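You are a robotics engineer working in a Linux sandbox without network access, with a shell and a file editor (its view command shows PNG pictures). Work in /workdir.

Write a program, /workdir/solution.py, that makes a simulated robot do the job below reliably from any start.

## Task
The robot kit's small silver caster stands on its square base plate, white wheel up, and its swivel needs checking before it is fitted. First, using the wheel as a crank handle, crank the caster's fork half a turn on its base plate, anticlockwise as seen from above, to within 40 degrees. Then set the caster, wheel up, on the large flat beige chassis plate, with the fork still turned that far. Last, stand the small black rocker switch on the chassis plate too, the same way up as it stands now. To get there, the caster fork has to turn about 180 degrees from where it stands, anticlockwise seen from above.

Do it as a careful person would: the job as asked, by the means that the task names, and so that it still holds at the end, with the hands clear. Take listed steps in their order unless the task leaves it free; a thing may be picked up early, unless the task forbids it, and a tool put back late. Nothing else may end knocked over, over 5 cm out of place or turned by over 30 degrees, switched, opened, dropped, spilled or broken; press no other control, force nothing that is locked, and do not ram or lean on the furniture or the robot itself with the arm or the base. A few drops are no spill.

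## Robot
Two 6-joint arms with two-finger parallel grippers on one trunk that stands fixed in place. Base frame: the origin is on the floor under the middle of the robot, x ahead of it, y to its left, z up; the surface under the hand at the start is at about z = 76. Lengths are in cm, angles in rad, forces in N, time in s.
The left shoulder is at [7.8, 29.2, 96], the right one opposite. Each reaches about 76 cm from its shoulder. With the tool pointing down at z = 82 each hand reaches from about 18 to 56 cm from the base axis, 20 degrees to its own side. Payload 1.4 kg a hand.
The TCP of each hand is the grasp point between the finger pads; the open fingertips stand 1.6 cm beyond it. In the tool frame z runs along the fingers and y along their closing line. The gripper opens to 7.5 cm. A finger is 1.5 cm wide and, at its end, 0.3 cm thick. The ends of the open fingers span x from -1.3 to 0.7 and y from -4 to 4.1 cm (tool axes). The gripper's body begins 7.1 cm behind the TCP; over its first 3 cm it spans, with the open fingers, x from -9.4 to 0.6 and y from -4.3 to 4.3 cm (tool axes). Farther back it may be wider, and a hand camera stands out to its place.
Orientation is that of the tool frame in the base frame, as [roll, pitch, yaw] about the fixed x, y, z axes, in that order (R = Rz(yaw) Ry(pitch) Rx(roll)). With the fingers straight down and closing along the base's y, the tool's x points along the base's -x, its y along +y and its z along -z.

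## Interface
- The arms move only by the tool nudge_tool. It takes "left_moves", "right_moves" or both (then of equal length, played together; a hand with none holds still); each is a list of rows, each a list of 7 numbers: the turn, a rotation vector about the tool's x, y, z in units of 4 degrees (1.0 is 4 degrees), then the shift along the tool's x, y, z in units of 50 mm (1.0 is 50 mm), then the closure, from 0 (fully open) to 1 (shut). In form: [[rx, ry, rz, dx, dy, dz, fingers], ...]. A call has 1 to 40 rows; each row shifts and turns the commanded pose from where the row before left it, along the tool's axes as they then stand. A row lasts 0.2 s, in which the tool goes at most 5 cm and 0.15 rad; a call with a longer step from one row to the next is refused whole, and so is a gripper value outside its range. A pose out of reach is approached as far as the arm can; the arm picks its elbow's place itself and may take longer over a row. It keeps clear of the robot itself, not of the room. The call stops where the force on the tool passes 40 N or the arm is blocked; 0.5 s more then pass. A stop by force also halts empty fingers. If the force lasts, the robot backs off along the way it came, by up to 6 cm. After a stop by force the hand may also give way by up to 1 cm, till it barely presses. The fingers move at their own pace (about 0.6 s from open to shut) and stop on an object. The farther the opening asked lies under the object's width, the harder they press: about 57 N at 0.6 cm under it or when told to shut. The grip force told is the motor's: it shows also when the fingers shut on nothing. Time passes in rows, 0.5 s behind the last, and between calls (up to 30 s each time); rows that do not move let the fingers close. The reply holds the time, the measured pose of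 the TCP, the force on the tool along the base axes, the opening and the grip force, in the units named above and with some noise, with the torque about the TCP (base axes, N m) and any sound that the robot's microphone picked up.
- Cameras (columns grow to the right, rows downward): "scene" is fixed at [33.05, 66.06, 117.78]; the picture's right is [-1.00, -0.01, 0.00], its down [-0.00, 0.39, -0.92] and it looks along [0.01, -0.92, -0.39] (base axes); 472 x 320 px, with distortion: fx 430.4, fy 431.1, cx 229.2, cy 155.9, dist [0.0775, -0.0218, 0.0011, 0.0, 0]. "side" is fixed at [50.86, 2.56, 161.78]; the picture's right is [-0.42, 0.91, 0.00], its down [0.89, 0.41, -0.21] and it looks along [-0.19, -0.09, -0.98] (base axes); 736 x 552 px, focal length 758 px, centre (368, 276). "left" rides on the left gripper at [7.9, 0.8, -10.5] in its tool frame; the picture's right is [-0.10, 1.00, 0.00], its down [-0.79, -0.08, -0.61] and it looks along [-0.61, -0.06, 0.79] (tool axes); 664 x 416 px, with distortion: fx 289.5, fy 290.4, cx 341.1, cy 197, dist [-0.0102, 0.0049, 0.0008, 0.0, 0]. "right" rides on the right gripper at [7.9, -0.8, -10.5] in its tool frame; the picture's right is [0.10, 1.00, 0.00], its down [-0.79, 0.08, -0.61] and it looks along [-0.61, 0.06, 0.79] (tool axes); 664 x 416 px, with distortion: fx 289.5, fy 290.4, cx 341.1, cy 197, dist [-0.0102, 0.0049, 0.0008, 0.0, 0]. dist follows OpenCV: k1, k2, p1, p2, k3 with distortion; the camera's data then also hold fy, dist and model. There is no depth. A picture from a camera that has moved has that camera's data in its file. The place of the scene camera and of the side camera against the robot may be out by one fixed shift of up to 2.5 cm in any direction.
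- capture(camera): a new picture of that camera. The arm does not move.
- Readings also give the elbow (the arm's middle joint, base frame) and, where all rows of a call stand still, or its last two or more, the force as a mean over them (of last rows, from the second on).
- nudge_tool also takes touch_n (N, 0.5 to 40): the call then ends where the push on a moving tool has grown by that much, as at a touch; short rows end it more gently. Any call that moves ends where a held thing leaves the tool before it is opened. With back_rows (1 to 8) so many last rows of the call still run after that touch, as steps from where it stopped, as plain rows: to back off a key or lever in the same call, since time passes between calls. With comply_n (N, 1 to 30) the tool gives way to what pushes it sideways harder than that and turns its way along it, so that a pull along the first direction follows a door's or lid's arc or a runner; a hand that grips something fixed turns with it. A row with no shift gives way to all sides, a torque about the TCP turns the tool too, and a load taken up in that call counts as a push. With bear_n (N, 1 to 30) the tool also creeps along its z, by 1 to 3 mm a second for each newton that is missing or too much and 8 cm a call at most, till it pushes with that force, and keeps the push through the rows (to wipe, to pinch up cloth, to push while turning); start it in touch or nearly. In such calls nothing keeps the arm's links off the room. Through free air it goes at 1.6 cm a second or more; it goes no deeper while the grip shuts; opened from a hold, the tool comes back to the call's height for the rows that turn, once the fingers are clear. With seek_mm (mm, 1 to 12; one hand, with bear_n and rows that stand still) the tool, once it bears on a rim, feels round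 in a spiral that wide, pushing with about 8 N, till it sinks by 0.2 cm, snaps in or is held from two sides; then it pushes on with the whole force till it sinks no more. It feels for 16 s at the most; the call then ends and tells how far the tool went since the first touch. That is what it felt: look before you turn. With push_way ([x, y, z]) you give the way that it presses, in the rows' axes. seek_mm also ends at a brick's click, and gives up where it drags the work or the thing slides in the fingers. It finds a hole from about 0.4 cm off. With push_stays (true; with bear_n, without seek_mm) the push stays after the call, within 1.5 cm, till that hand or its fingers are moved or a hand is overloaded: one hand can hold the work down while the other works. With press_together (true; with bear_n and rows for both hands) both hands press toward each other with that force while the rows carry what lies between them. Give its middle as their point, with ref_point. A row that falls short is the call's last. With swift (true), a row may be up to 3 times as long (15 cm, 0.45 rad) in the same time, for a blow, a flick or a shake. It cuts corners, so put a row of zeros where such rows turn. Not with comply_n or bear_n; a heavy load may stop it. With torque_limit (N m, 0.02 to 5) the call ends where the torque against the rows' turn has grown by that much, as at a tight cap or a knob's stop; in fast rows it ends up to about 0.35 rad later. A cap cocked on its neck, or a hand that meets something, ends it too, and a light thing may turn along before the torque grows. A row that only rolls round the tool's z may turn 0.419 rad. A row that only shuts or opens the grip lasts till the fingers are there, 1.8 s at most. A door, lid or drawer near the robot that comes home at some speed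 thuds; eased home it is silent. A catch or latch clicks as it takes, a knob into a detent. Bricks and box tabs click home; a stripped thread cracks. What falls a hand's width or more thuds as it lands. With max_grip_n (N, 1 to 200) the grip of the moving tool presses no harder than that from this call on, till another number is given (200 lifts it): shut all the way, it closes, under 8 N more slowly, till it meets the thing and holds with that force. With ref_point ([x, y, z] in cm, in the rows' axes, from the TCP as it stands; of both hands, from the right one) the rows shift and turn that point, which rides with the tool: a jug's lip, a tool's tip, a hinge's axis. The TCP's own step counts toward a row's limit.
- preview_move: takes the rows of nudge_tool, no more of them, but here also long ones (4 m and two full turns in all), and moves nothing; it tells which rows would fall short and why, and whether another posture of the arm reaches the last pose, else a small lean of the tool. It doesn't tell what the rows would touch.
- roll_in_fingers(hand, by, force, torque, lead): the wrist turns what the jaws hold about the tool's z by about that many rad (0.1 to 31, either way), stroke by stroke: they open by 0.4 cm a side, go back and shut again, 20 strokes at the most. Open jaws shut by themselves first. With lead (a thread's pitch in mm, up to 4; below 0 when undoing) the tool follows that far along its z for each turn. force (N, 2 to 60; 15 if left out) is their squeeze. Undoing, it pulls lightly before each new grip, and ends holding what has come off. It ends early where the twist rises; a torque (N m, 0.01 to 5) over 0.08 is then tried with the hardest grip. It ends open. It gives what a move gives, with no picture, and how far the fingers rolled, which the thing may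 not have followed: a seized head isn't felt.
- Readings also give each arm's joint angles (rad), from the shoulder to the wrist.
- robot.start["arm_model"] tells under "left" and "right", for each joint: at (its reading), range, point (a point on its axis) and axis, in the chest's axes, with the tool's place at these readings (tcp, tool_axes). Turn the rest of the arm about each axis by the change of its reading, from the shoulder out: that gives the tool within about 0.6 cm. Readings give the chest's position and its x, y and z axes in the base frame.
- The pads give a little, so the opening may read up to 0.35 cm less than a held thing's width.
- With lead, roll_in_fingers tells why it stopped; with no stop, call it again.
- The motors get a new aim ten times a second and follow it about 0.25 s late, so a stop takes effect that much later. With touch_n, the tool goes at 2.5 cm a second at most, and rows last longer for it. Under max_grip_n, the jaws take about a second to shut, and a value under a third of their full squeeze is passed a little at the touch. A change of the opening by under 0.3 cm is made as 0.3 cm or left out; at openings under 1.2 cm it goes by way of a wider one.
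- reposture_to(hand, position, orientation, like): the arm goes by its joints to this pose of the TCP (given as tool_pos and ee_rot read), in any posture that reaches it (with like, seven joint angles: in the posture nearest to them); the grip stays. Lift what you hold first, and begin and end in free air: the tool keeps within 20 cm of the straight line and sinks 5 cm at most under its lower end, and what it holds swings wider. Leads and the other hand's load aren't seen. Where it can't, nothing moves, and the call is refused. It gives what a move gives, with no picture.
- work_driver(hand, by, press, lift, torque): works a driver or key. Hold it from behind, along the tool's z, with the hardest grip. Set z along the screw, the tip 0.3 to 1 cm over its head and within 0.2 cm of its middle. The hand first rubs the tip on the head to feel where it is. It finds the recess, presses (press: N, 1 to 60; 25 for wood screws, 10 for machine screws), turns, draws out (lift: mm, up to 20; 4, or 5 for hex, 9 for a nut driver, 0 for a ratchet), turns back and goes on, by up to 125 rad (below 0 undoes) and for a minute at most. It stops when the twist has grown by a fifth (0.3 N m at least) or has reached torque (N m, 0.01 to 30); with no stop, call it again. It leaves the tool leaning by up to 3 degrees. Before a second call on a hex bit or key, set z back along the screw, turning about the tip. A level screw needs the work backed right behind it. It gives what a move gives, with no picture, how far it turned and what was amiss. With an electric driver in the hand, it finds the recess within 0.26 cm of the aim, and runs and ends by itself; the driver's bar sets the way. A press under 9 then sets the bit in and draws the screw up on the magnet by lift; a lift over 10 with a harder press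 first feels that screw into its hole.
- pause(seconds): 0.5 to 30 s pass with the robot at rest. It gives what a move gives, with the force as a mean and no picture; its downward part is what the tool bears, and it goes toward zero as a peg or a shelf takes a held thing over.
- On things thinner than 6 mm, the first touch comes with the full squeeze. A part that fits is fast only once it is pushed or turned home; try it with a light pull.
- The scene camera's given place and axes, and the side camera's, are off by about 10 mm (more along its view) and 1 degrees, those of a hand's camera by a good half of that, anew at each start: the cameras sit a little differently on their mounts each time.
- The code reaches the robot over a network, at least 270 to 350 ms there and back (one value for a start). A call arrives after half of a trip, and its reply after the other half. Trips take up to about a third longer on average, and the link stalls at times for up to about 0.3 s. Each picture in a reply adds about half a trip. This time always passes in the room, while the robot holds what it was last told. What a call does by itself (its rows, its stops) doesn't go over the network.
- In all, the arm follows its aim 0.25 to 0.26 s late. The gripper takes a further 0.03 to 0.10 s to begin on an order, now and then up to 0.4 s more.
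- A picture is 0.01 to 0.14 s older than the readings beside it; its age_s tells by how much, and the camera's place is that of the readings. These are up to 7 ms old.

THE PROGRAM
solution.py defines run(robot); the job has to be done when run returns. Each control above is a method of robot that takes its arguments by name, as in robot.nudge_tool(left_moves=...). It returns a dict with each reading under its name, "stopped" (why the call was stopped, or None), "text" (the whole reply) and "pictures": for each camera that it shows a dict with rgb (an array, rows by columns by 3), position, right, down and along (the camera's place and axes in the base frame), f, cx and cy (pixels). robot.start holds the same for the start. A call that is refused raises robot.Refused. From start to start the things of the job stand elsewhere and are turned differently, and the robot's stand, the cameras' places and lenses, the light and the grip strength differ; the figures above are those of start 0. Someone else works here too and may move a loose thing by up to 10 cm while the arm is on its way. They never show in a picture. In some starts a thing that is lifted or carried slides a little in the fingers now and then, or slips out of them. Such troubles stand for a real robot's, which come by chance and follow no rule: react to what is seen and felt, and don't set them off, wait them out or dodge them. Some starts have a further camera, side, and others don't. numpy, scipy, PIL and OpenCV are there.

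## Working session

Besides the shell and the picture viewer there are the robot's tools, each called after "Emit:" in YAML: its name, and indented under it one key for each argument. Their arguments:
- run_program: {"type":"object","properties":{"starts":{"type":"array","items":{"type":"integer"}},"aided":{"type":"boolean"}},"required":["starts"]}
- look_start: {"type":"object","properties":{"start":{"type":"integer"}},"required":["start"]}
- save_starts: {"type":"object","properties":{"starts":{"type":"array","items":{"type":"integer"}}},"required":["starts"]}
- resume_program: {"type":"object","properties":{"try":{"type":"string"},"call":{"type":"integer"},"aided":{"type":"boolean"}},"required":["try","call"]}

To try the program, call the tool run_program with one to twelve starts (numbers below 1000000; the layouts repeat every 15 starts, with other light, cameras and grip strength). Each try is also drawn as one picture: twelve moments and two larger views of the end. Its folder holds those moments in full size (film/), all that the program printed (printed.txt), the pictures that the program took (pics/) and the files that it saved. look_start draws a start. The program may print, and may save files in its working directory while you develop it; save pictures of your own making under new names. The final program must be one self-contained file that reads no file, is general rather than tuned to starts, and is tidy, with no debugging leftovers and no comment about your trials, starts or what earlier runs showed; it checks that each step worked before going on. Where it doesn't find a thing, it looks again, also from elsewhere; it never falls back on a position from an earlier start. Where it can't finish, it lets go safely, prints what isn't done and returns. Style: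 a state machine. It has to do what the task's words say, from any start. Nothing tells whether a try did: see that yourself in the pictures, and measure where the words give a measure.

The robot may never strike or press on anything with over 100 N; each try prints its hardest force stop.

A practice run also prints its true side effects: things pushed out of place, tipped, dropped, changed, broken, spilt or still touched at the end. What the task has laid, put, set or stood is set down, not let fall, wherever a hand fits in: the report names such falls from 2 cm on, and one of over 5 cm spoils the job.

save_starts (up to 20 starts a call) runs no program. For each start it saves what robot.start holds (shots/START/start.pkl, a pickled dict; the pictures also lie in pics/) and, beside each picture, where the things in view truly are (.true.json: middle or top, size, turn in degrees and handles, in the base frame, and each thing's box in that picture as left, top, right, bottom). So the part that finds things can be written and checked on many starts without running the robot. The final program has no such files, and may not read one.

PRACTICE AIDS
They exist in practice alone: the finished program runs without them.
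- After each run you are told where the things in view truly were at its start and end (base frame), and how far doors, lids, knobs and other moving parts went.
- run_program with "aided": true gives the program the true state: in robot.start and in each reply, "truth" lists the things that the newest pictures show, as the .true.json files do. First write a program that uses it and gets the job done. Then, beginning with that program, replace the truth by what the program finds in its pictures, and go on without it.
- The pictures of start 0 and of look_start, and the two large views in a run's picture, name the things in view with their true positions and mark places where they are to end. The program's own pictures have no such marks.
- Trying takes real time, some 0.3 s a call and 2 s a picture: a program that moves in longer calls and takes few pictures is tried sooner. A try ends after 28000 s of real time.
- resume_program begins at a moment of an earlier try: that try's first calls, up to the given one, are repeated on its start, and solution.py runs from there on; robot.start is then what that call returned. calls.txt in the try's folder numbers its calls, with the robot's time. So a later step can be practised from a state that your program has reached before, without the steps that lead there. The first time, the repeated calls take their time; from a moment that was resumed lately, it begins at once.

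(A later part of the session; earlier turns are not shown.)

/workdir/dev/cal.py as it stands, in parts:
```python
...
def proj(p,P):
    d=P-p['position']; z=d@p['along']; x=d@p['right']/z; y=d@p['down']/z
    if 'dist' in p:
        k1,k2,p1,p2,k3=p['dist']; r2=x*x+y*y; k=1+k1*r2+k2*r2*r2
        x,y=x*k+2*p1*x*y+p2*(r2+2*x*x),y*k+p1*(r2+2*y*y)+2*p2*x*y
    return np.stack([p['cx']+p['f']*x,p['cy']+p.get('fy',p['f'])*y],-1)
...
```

```bash
cd /workdir; cat > dev/crops.py <<'E'
import sys,glob,pickle,cv2,numpy as np
sys.path.insert(0,'dev'); from cal import proj
name,tag,half,sc,nc=sys.argv[1],sys.argv[2],int(sys.argv[3]),float(sys.argv[4]),int(sys.argv[5])
ims=[]
for run in sys.argv[6:]:
    for i,l in enumerate(pickle.load(open(run+'/log.pkl','rb'))):
        if not l['tag'].startswith(tag): continue
        u,v=proj(l['pic'],np.array(l['truth'][name]['centre'])+[0,0,.8 if name=='caster' else 0])
        if not(0<u<664 and 0<v<416): continue
        im=cv2.getRectSubPix(l['pic']['rgb'][:,:,::-1].copy(),(2*half,2*half),(u,v))
        f=im.astype(np.float32)+8; c=np.log(f[...,2]/f[...,0]); g=cv2.cvtColor(np.clip(255-c*170-30,0,255).astype(np.uint8),cv2.COLOR_GRAY2BGR)
        im=cv2.resize(np.hstack([im,g]),None,fx=sc,fy=sc,interpolation=cv2.INTER_CUBIC); cv2.putText(im,run[-2:]+':'+str(i),(3,14),0,.5,(0,255,0),1); ims.append(im)
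while len(ims)%nc: ims.append(ims[0]*0)
cv2.imwrite('v/a.png',np.vstack([np.hstack(ims[i:i+nc]) for i in range(0,len(ims),nc)]))
E
python3 dev/crops.py caster caster 62 2 4 runs/006_start2?; cp v/a.png v/b.png; python3 dev/crops.py 'rocker switch' rocker 32 3 5 runs/006_start2?
```

```text
(no output)
```

View /workdir/v/b.png

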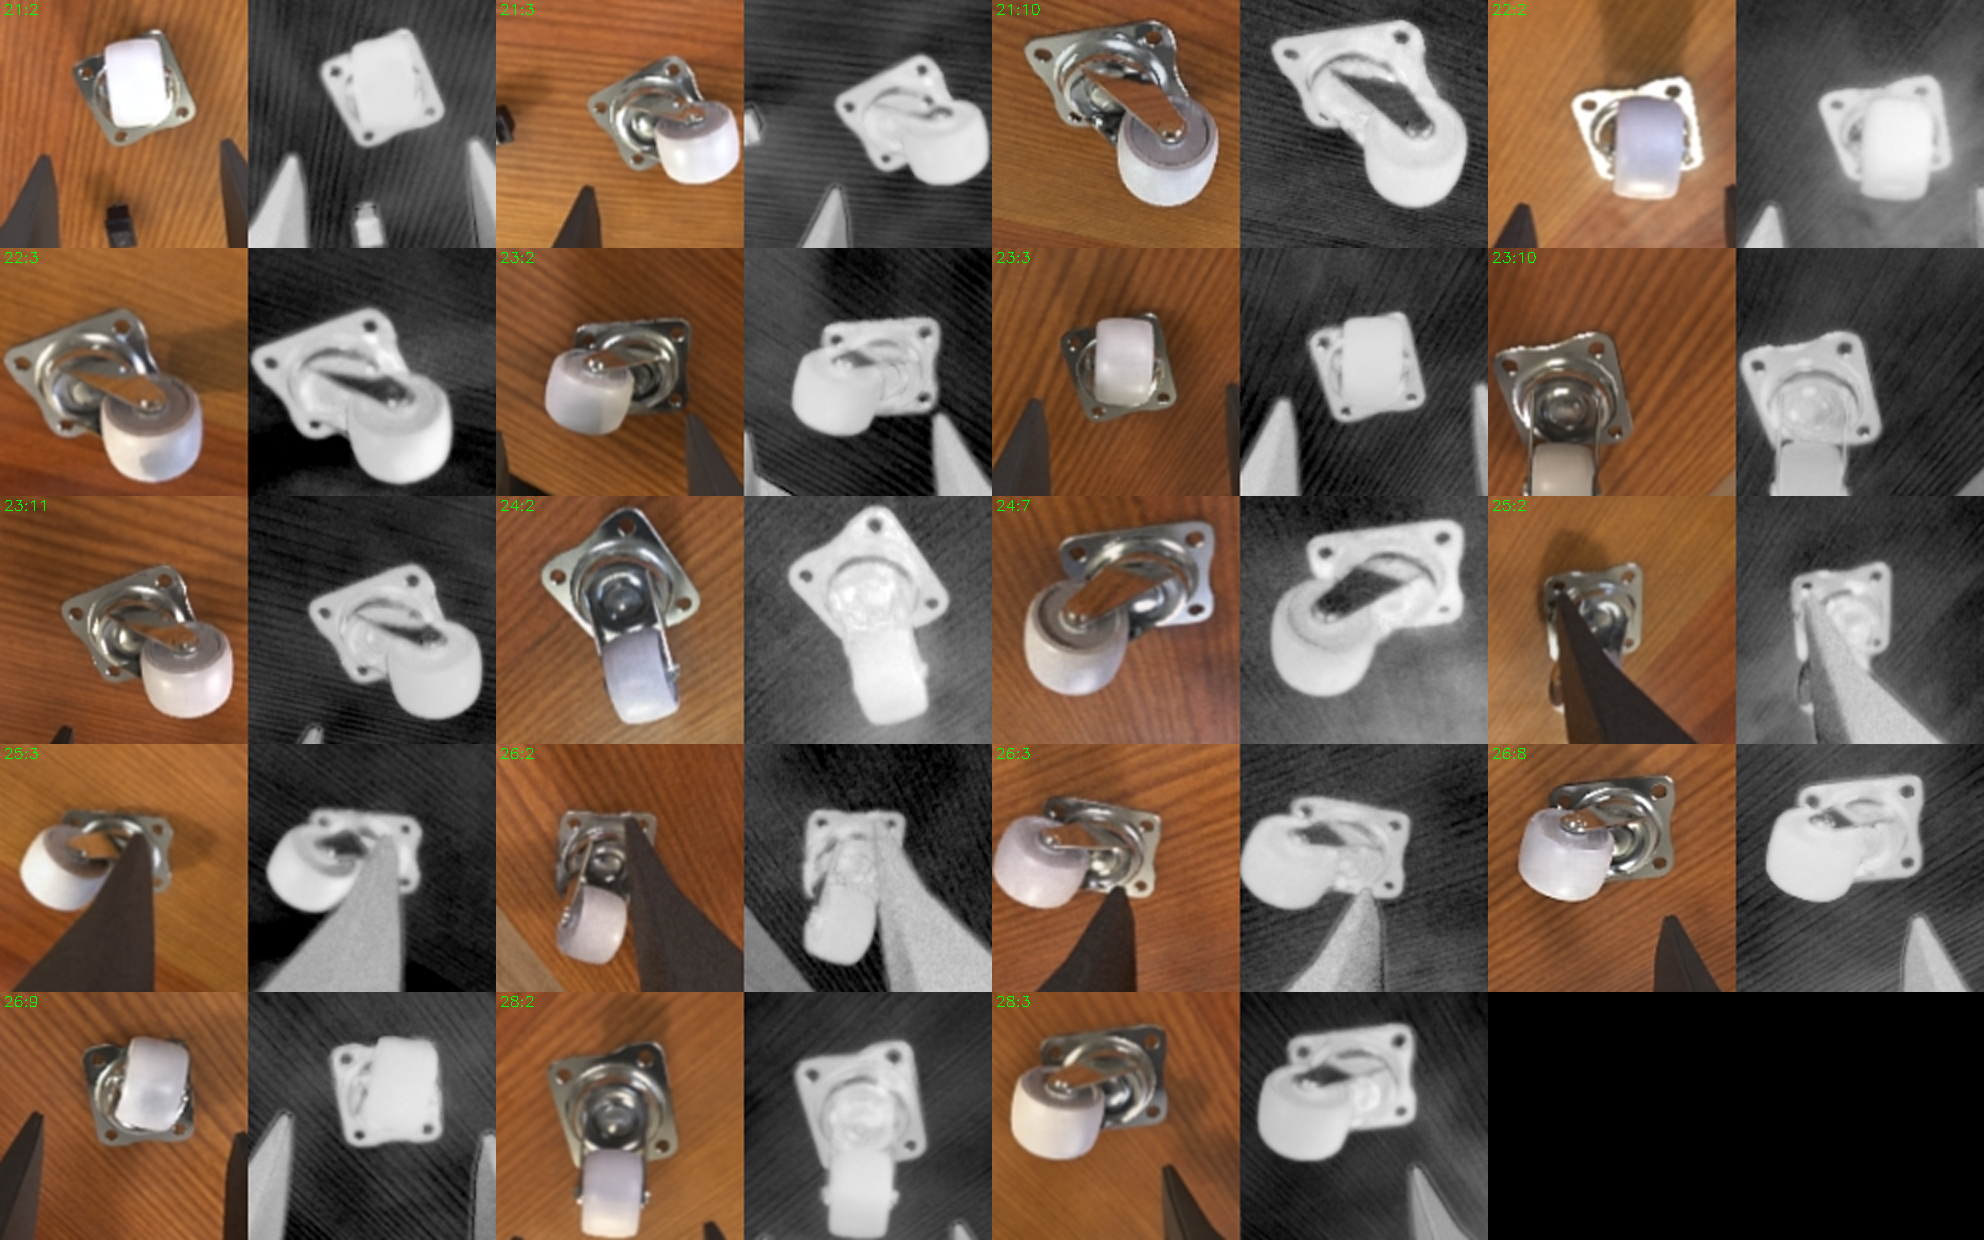

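View /workdir/v/a.png

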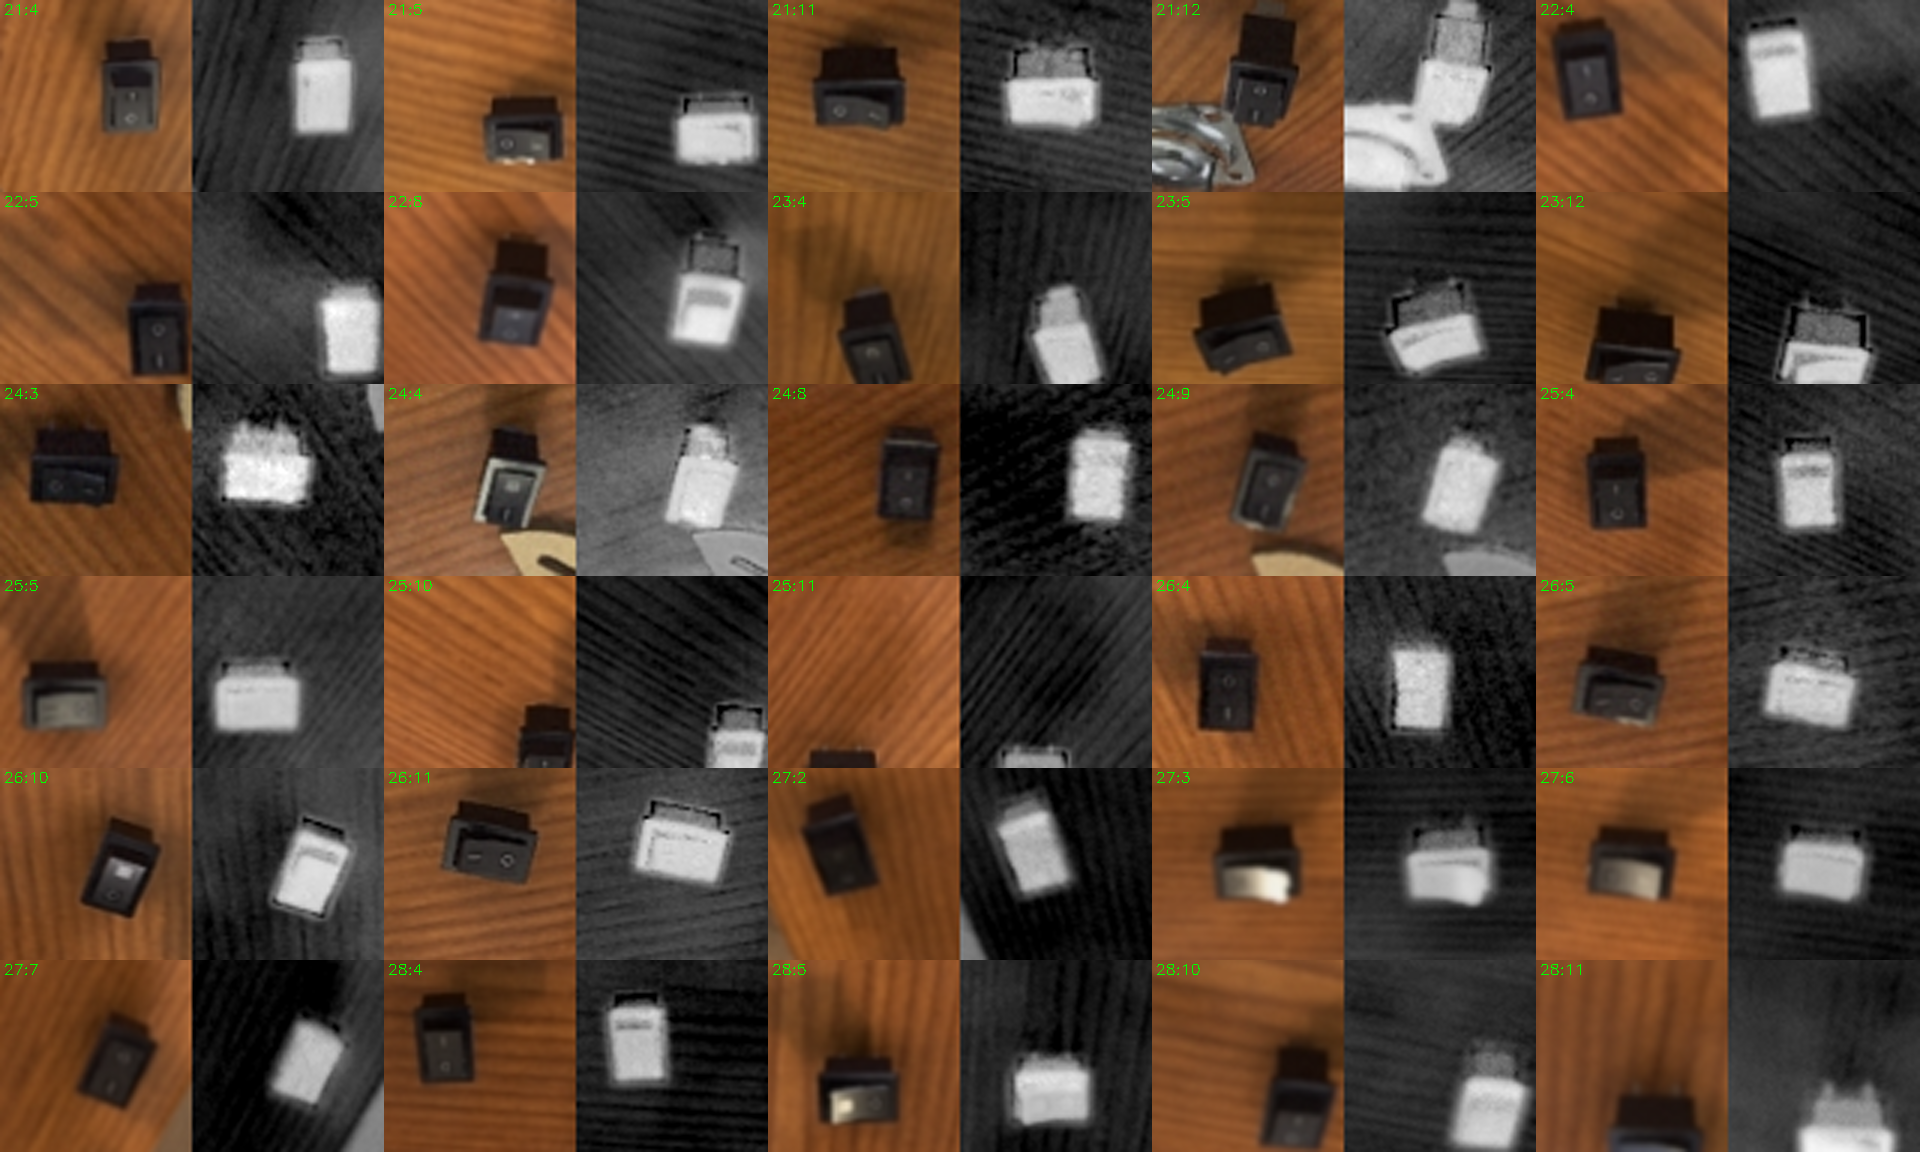

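```bash
cd /workdir; cat > dev/stats.py <<'E'
import sys,pickle,json,cv2,numpy as np
import glob
np.set_printoptions(precision=2,suppress=True,linewidth=200)
def f(px): 
    px=px.reshape(-1,3).astype(float)+20; return np.c_[np.log(px[:,0]/px[:,1]),np.log(px[:,1]/px[:,2]),px[:,1]-20]
for s in range(20):
  d=pickle.load(open(f'shots/{s}/start.pkl','rb'))
  for cam in('left','right'):
    g=d['pictures'][cam]['rgb']; T={t['name']:t for t in json.load(open(f'shots/{s}/pics/000_{cam}.true.json'))['things']}
    def box(n,sh=0):
        if n not in T or 'box' not in T[n]: return None
        l,t,r,b=T[n]['box']; w,h=int((r-l)*sh),int((b-t)*sh); return f(g[t+h:b-h,l+w:r-w])
    a=f(g[:280]); wood=a[a[:,0]+a[:,1]>np.percentile(a[:,0]+a[:,1],60)]
    o=f'{s} {cam[0]} wood {np.median(wood,0)} fing {np.median(f(g[280:295,200:230]),0)}'
    p=box('chassis plate',.2)
    if p is not None: o+=f' plate {np.median(p[p[:,2]>np.percentile(p[:,2],75)],0)}'
    p=box('caster wheel',.3)
    if p is not None: o+=f' wheel {np.median(p,0)}'
    if s%2==0 or cam=='right': print(o)
E
python3 dev/stats.py
python3 - <<'E'
import pickle,cv2,numpy as np
ims=[]
for s,i in[(22,0),(22,2),(24,3),(24,10)]:
    g=pickle.load(open(f'/workdir/runs/006_start{s}/log.pkl','rb'))[i]['pic']['rgb']; L=np.log(cv2.GaussianBlur(g,(0,0),.7).astype(np.float32)+20)
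    v=lambda a:cv2.cvtColor(np.clip(a,0,255).astype(np.uint8),cv2.COLOR_GRAY2BGR)
    ims.append(np.hstack([g[:,:,::-1],v(30+400*(L[...,0]-L[...,1])),v(30+400*(L[...,1]-L[...,2]))]))
cv2.imwrite('/workdir/v/a.png',np.vstack(ims))
E
```

```text
0 l wood [ 0.46  0.53 83.  ] fing [ 0.09  0.08 43.  ] plate [  0.17   0.34 192.  ] wheel [  0.06  -0.01 177.5 ]
0 r wood [ 0.48  0.61 80.  ] fing [ 0.19  0.16 25.  ] plate [  0.18   0.38 176.  ] wheel [  0.08   0.08 144.  ]
1 r wood [ 0.47  0.5  92.  ] fing [ 0.19  0.06 33.  ] plate [  0.18   0.3  193.  ] wheel [  0.11   0.04 146.  ]
2 l wood [ 0.5  0.5 73. ] fing [ 0.12  0.03 42.  ] plate [  0.24   0.35 163.  ] wheel [  0.11  -0.01 162.5 ]
2 r wood [ 0.41  0.48 78.  ] fing [ 0.15  0.09 22.  ] plate [  0.13   0.29 172.  ]
3 r wood [ 0.4   0.49 74.  ] fing [ 0.1   0.12 30.  ] plate [  0.12   0.31 173.  ]Traceback (most recent call last):
  File "/workdir/dev/stats.py", line 16, in <module>
    if p is not None: o+=f' plate {np.median(p[p[:,2]>np.percentile(p[:,2],75)],0)}'
                                                      ~~~~~~~~~~~~~^^^^^^^^^^^
    return _quantile_unchecked(
        a, q, axis, out, overwrite_input, method, keepdims, weights)
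    return _ureduce(a,
                    func=_quantile_ureduce_func,
    ...<5 lines>...
                    overwrite_input=overwrite_input,
                    method=method)
    r = func(a, **kwargs)
    result = _quantile(arr,
                       quantiles=q,
    ...<2 lines>...
                       out=out,
                       weights=wgt)
    slices_having_nans = np.isnan(arr[-1, ...])
                                  ~~~^^^^^^^^^
IndexError: index -1 is out of bounds for axis 0 with size 0
```

View /workdir/v/a.png

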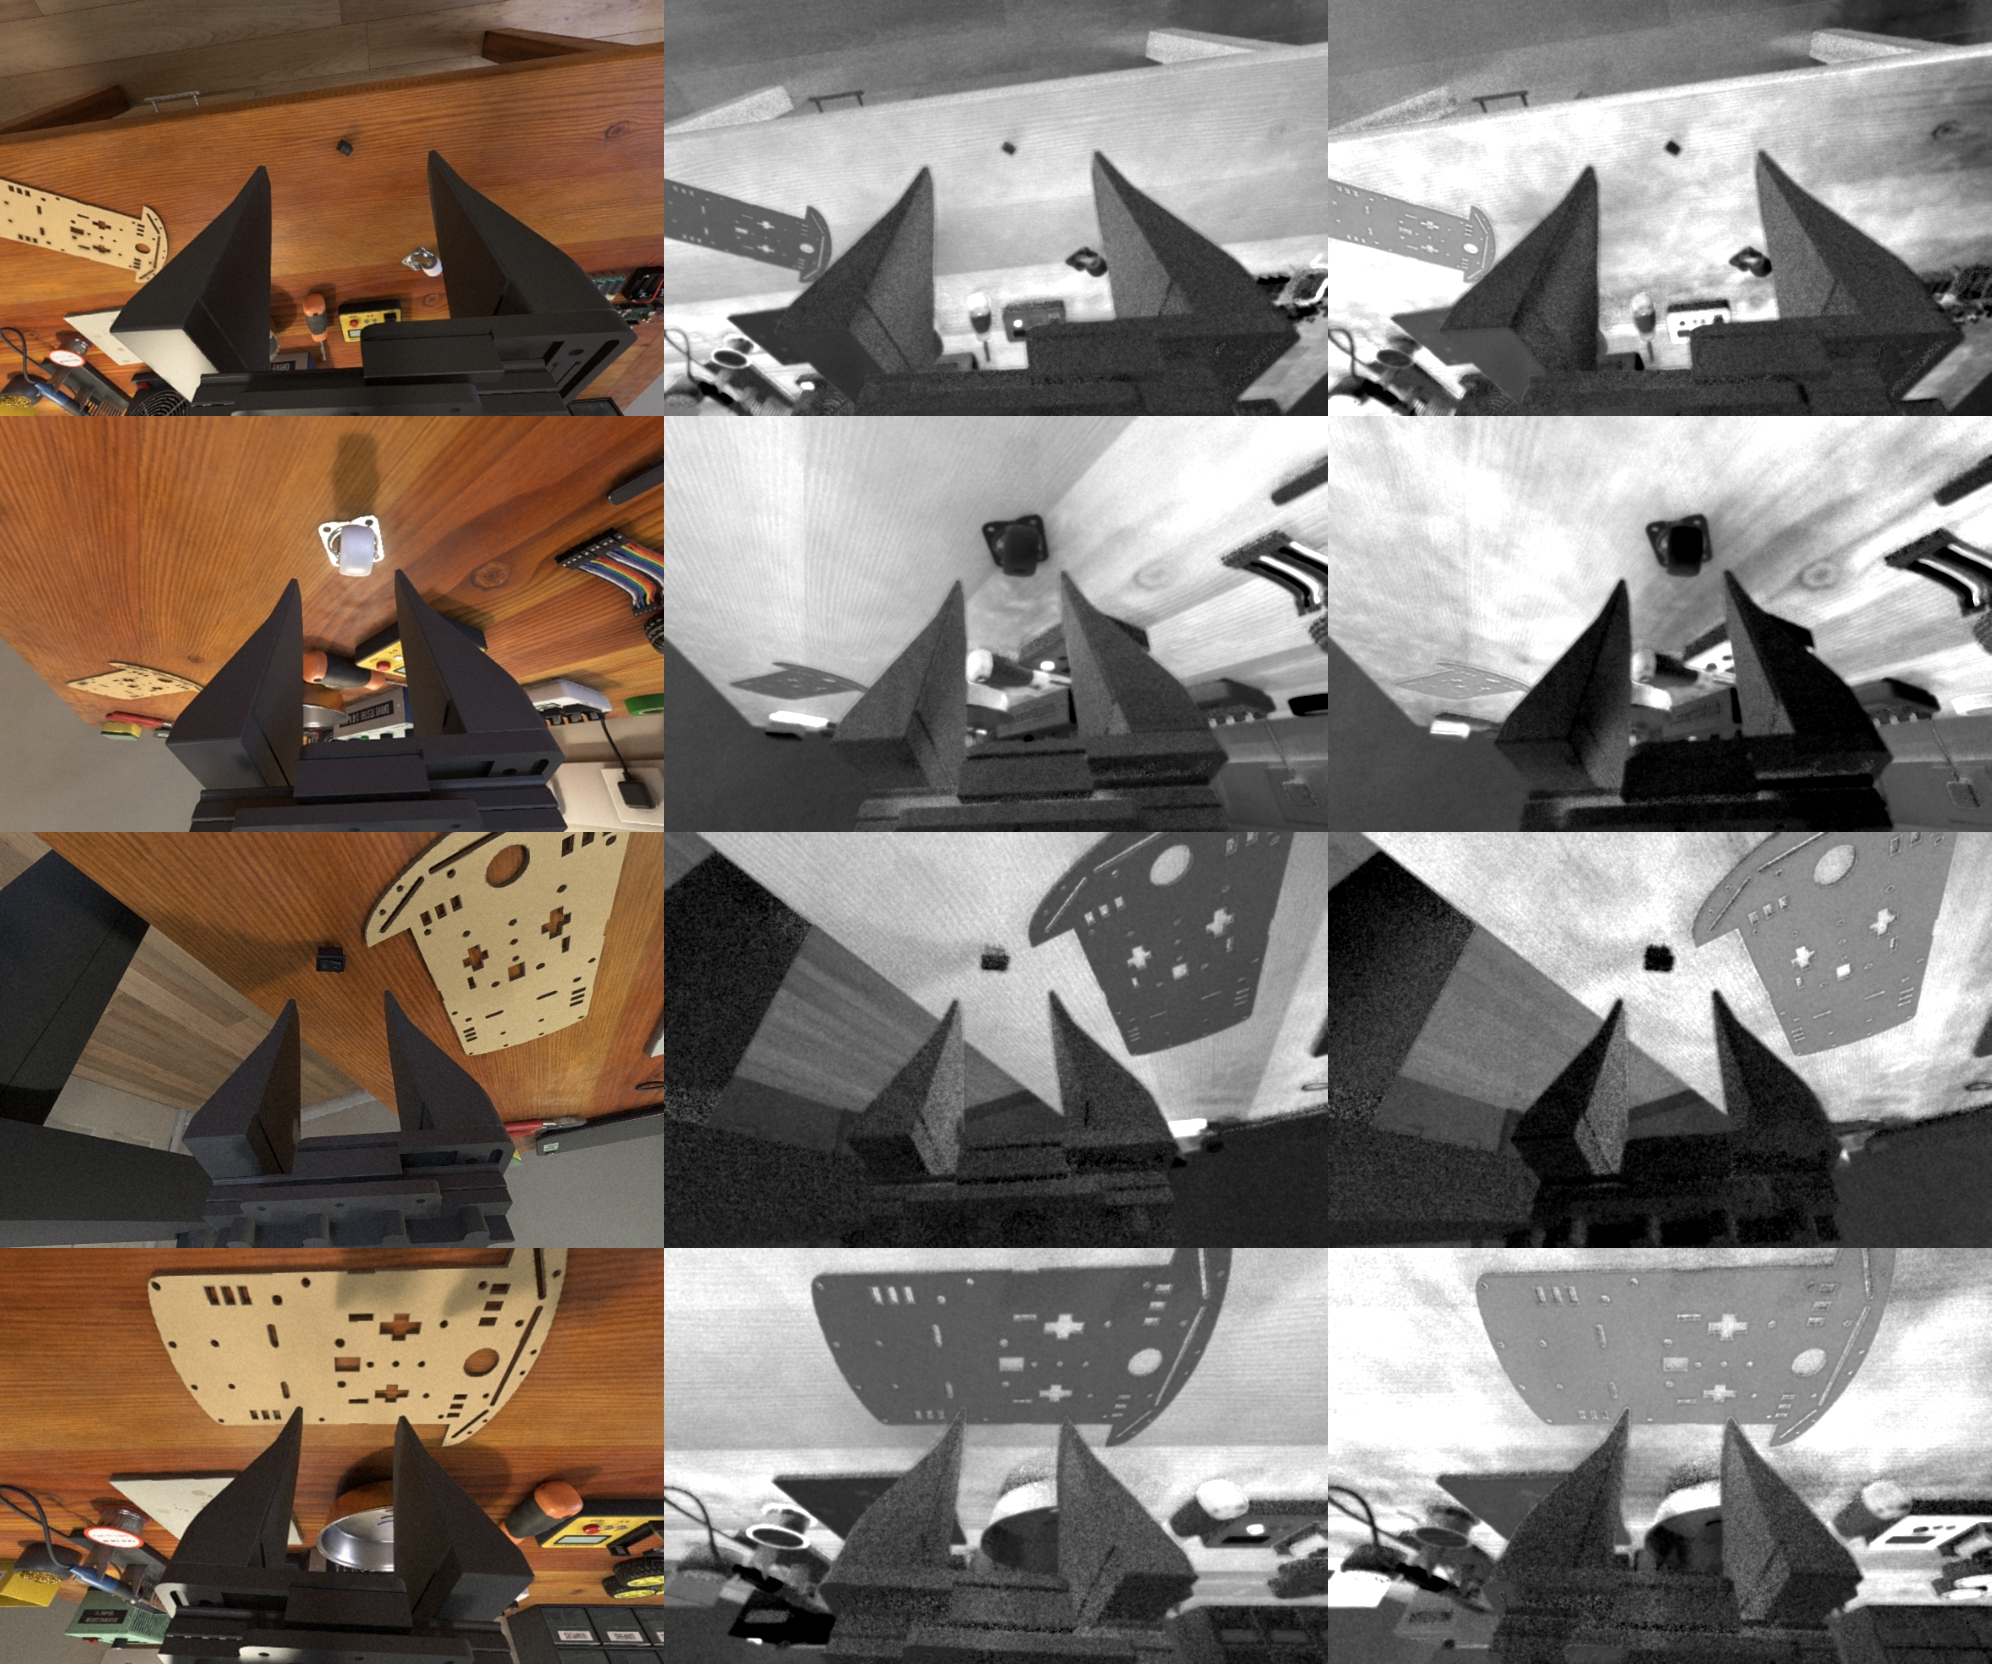

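```bash
cd /workdir; cat > dev/stats.py <<'E'
import sys,pickle,json,cv2,numpy as np,glob
np.set_printoptions(precision=2,suppress=True,linewidth=200)
def f(px): 
    px=px.reshape(-1,3).astype(float)+20; return np.c_[np.log(px[:,0]/px[:,1]),np.log(px[:,1]/px[:,2]),px[:,1]-20]
W=[];P=[];H=[];PW=[];HW=[]
for dd in glob.glob('shots/*'):
  d=pickle.load(open(f'{dd}/start.pkl','rb'))
  for cam in('left','right'):
    g=d['pictures'][cam]['rgb']; T={t['name']:t for t in json.load(open(f'{dd}/pics/000_{cam}.true.json'))['things']}
    def box(n,sh=0):
        if n not in T or 'box' not in T[n]: return None
        l,t,r,b=T[n]['box']; w,h=int((r-l)*sh),int((b-t)*sh); return f(g[t+h:b-h,l+w:r-w])
    a=f(g[:280]); wood=np.median(a[a[:,0]+a[:,1]>np.percentile(a[:,0]+a[:,1],60)],0); W.append(wood)
    p=box('chassis plate',.2)
    if p is not None and len(p)>300:
        p=np.median(p[p[:,2]>=np.percentile(p[:,2],80)],0)
        if p[2]>120:P.append(p); PW.append(wood)
    p=box('caster wheel',.3)
    if p is not None and len(p)>20 and np.median(p[:,2])>100: H.append(np.median(p,0)); HW.append(wood)
for n,A in(('wood',W),('plate',P),('wheel',H),('plate-wood',np.array(P)-PW),('wheel-wood',np.array(H)-HW)): print(n,len(A),'min',np.min(A,0),'mean',np.mean(A,0),'max',np.max(A,0),'sd',np.std(A,0))
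E
python3 dev/stats.py
cat > dev/tips.py <<'E'
import sys,pickle,cv2,numpy as np,glob
from scipy.spatial.transform import Rotation as Rot
ims=[]
for s,i in[(22,0),(22,1),(22,2),(24,6)]:
    l=pickle.load(open(f'/workdir/runs/006_start{s}/log.pkl','rb'))[i]; g=l['pic']['rgb'][140:400,100:650,::-1]
    g=np.clip((g/255.)**.6*255,0,255).astype(np.uint8); g=cv2.resize(g,None,fx=1.8,fy=1.8)
    for x in range(100,650,50): cv2.putText(g,str(x),(int((x-100)*1.8),12),0,.4,(0,255,0)); cv2.line(g,(int((x-100)*1.8),0),(int((x-100)*1.8),468),(0,160,0))
    for y in range(150,400,50): cv2.putText(g,str(y),(0,int((y-140)*1.8)),0,.4,(0,255,0)); cv2.line(g,(0,int((y-140)*1.8)),(990,int((y-140)*1.8)),(0,160,0))
    ims.append(g); print(l['read'][l['cam']+'_finger_gap'])
cv2.imwrite('v/a.png',np.vstack([np.hstack(ims[:2]),np.hstack(ims[2:])]))
E
python3 dev/tips.py
```

```text
wood 40 min [ 0.34  0.3  57.  ] mean [ 0.43  0.48 80.47] max [  0.5    0.63 124.  ] sd [ 0.04  0.07 11.85]
plate 35 min [  0.     0.26 129.  ] mean [  0.15   0.32 180.73] max [  0.24   0.38 255.  ] sd [ 0.04  0.03 24.32]
wheel 29 min [ -0.02  -0.08 108.5 ] mean [  0.05   0.   175.91] max [  0.12   0.08 245.  ] sd [ 0.04  0.05 35.05]
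plate-wood 35 min [-0.48 -0.32 64.  ] mean [-0.28 -0.17 99.3 ] max [ -0.18   0.01 131.  ] sd [ 0.05  0.06 14.19]
wheel-wood 29 min [-0.43 -0.59 29.5 ] mean [-0.38 -0.48 93.6 ] max [ -0.27  -0.33 148.  ] sd [ 0.03  0.06 32.09]
7.51
0.38
4.48
0.22
```

View /workdir/v/a.png

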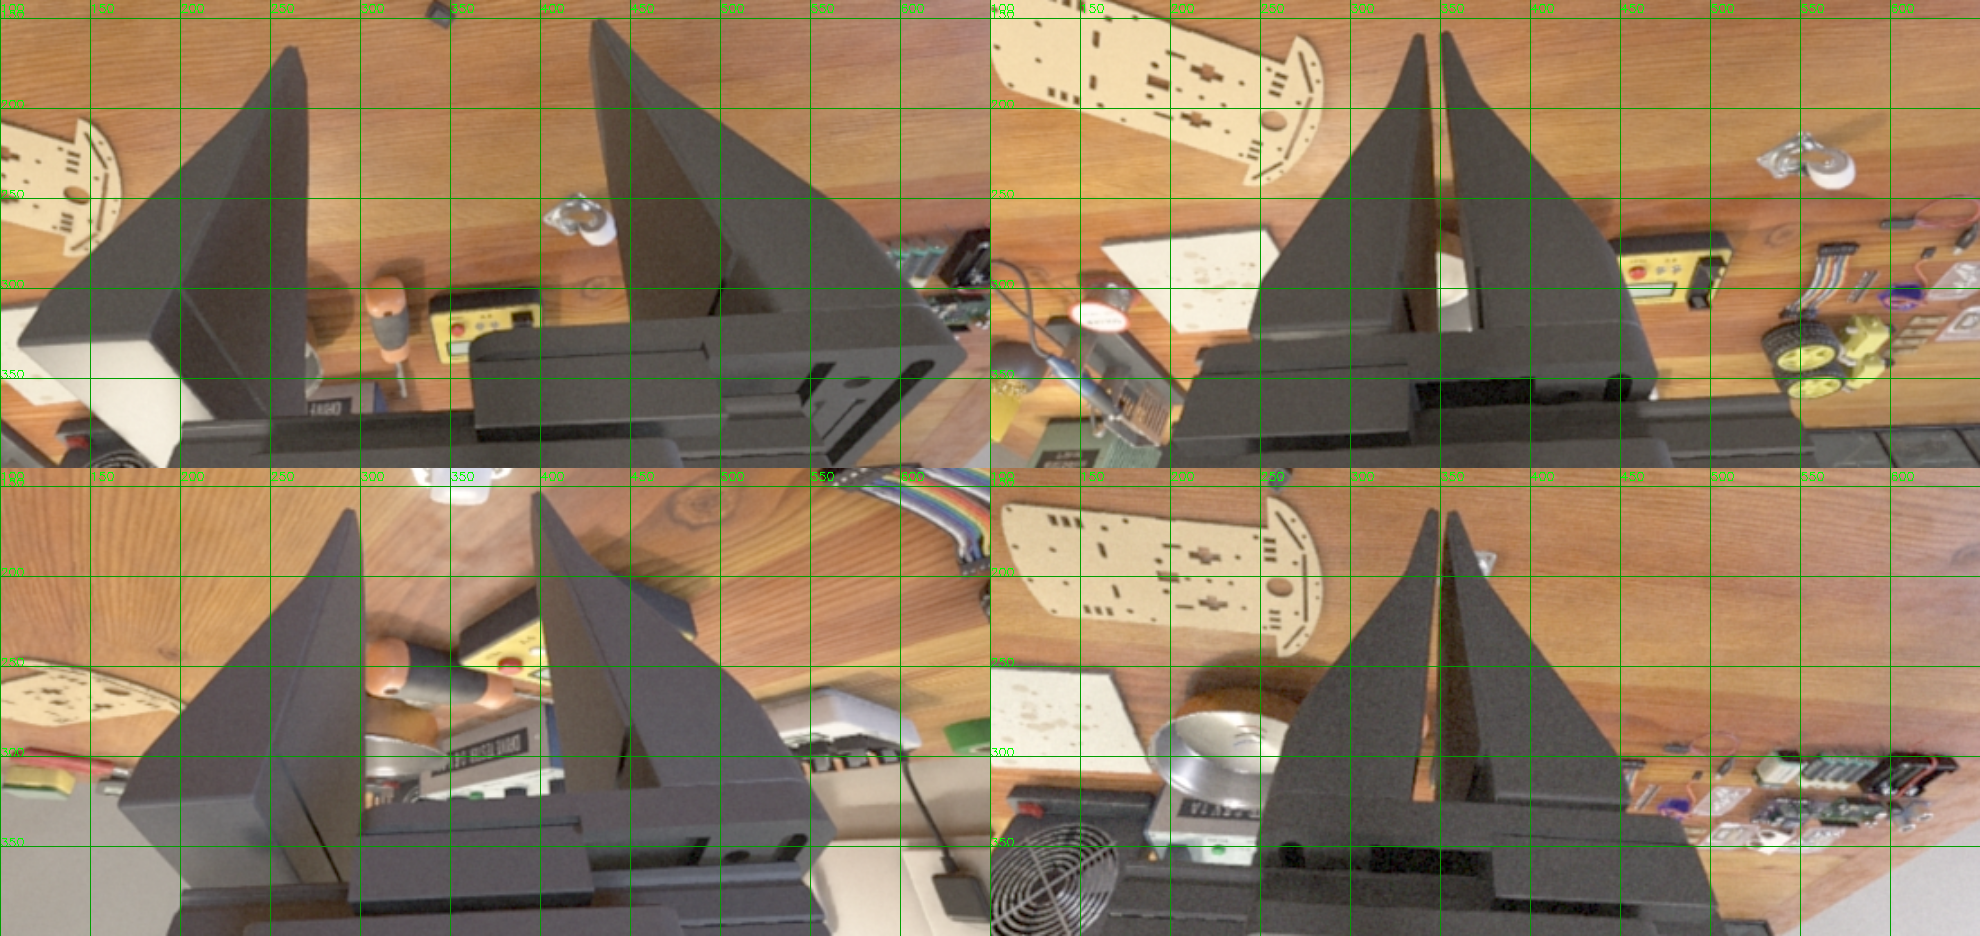

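```bash
cd /workdir; ls; ls dev v runs; cat dev/motion0.py
```

```text
dev
mont.py
pics
runs
shots
solution.py
start0
summ.py
v
dev:
cal.py
crops.py
e1.py
e2.py
e3.py
e4.py
mlog.py
motion0.py
rect.py
stats.py
tips.py
xlib.py

runs:
002_start0
003_start0
004_start0
005_start0
005_start3
006_start21
006_start22
006_start23
006_start24
006_start25
006_start26
006_start27
006_start28

v:
a.png
b.png
c.png
d.png
import numpy as np, cv2, pickle
from scipy.spatial.transform import Rotation
np.set_printoptions(precision=2,suppress=True,linewidth=200)
BENCH_Z = 76.0
ARM_BASE = {"left": np.array([6.0, 30.0]), "right": np.array([6.0, -30.0])}
def wrap(a, period=2*np.pi): return (a + period/2) % period - period/2
def tool_axes(yaw, lean):
    return Rotation.from_euler("ZY", [yaw, np.pi - lean]).as_matrix()
def posture(side, pos, yaw, lean):
    axes = tool_axes(yaw, lean)
    wrist = pos - axes @ (4.4, 0, 16.6)
    out = np.append(wrist[:2] - ARM_BASE[side], 0); out /= np.linalg.norm(out)
    across = np.cross((0, 0, 1), out)
    link = axes[:, 2] - across * (across @ axes[:, 2])
    joint = wrist - 7.4 * link / np.linalg.norm(link)
    shoulder = np.append(ARM_BASE[side], 96.0) + 2.0 * out
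    return np.linalg.norm(joint - shoulder), np.arctan2(-across @ axes[:, 0], across @ axes[:, 1])
class Arm:
    def __init__(s, robot, side):
        s.robot, s.side, s.read = robot, side, robot.start
        s.aim_pos, s.aim_axes = s.pos, s.axes
        s.closure = 0.; s.yaw=0.; s.lean=0.
    @property
    def pos(s): return np.array(s.read[s.side+"_tool_pos"], float)
    @property
    def axes(s): return Rotation.from_euler("xyz", s.read[s.side+"_ee_rot"]).as_matrix()
    @property
    def gap(s): return s.read[s.side+"_finger_gap"]
    @property
    def fz(s): return s.read.get(s.side+"_mean force", s.read[s.side+"_wrist_force"])[2]
    def follow(s, path, rest=0, **opt):
        rows=[]; p,R=s.aim_pos,s.aim_axes
        for q,Q in path:
            rows.append([*map(float,np.degrees(Rotation.from_matrix(R.T@Q).as_rotvec())/4),*map(float,R.T@(q-p)/5),s.closure]); p,R=q,Q
        rows+=[[0]*6+[s.closure]]*rest
        for i in range(0,len(rows),40):
            s.read=s.robot.nudge_tool(**{s.side+"_moves":rows[i:i+40]},**opt)
            if s.read['stopped']: print('STOP',s.read['stopped'])
        s.aim_pos,s.aim_axes=p,R
    def move(s,pos,yaw=None,lean=None,step=3.,rest=0):
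        yaw=s.yaw if yaw is None else yaw; lean=s.lean if lean is None else lean; pos=np.array(pos,float)
        n=int(max(np.linalg.norm(pos-s.aim_pos)/step,np.hypot(yaw-s.yaw,lean-s.lean)/.11))+1
        path=[]
        for t in np.arange(1,n+1)/n:
            p=s.aim_pos+t*(pos-s.aim_pos); y=s.yaw+t*(yaw-s.yaw); l=s.lean+t*(lean-s.lean)
            path.append((p,tool_axes(y,l)))
        s.yaw,s.lean=yaw,lean
        s.follow(path,rest)
    def settle(s,pos,tol=.15,tries=5):
        errs=[]
        for i in range(tries):
            e=np.array(pos)-s.pos; errs.append(e)
            if np.abs(e).max()<tol: break
            s.move(s.aim_pos+.8*e,step=1.)
        return errs
    def fingers(s,gap,**opt):
        s.closure=float(1-gap/7.5); s.follow([],1,**opt)
LOG=[]; TR={}
def truth(r):
    for t in r.get('truth',[]): TR[t['name']]=t
def cap(arm,tag):
    r=arm.robot.capture(camera=arm.side); truth(r)
    LOG.append(dict(tag=tag,cam=arm.side,pic=r['pictures'][arm.side],read={k:v for k,v in arm.read.items() if k not in('pictures','truth','text')},truth={k:TR[k] for k in ('caster','caster fork','caster wheel','chassis plate','rocker switch','rocker') if k in TR}))
def best_lean(side,pos,yaw,lmax=45,smax=50.):
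    for l in np.radians(np.arange(0,lmax+1,5)):
        st,ro=posture(side,np.array(pos,float),yaw,l)
        if st<smax and abs(ro)<1.85: return l
```

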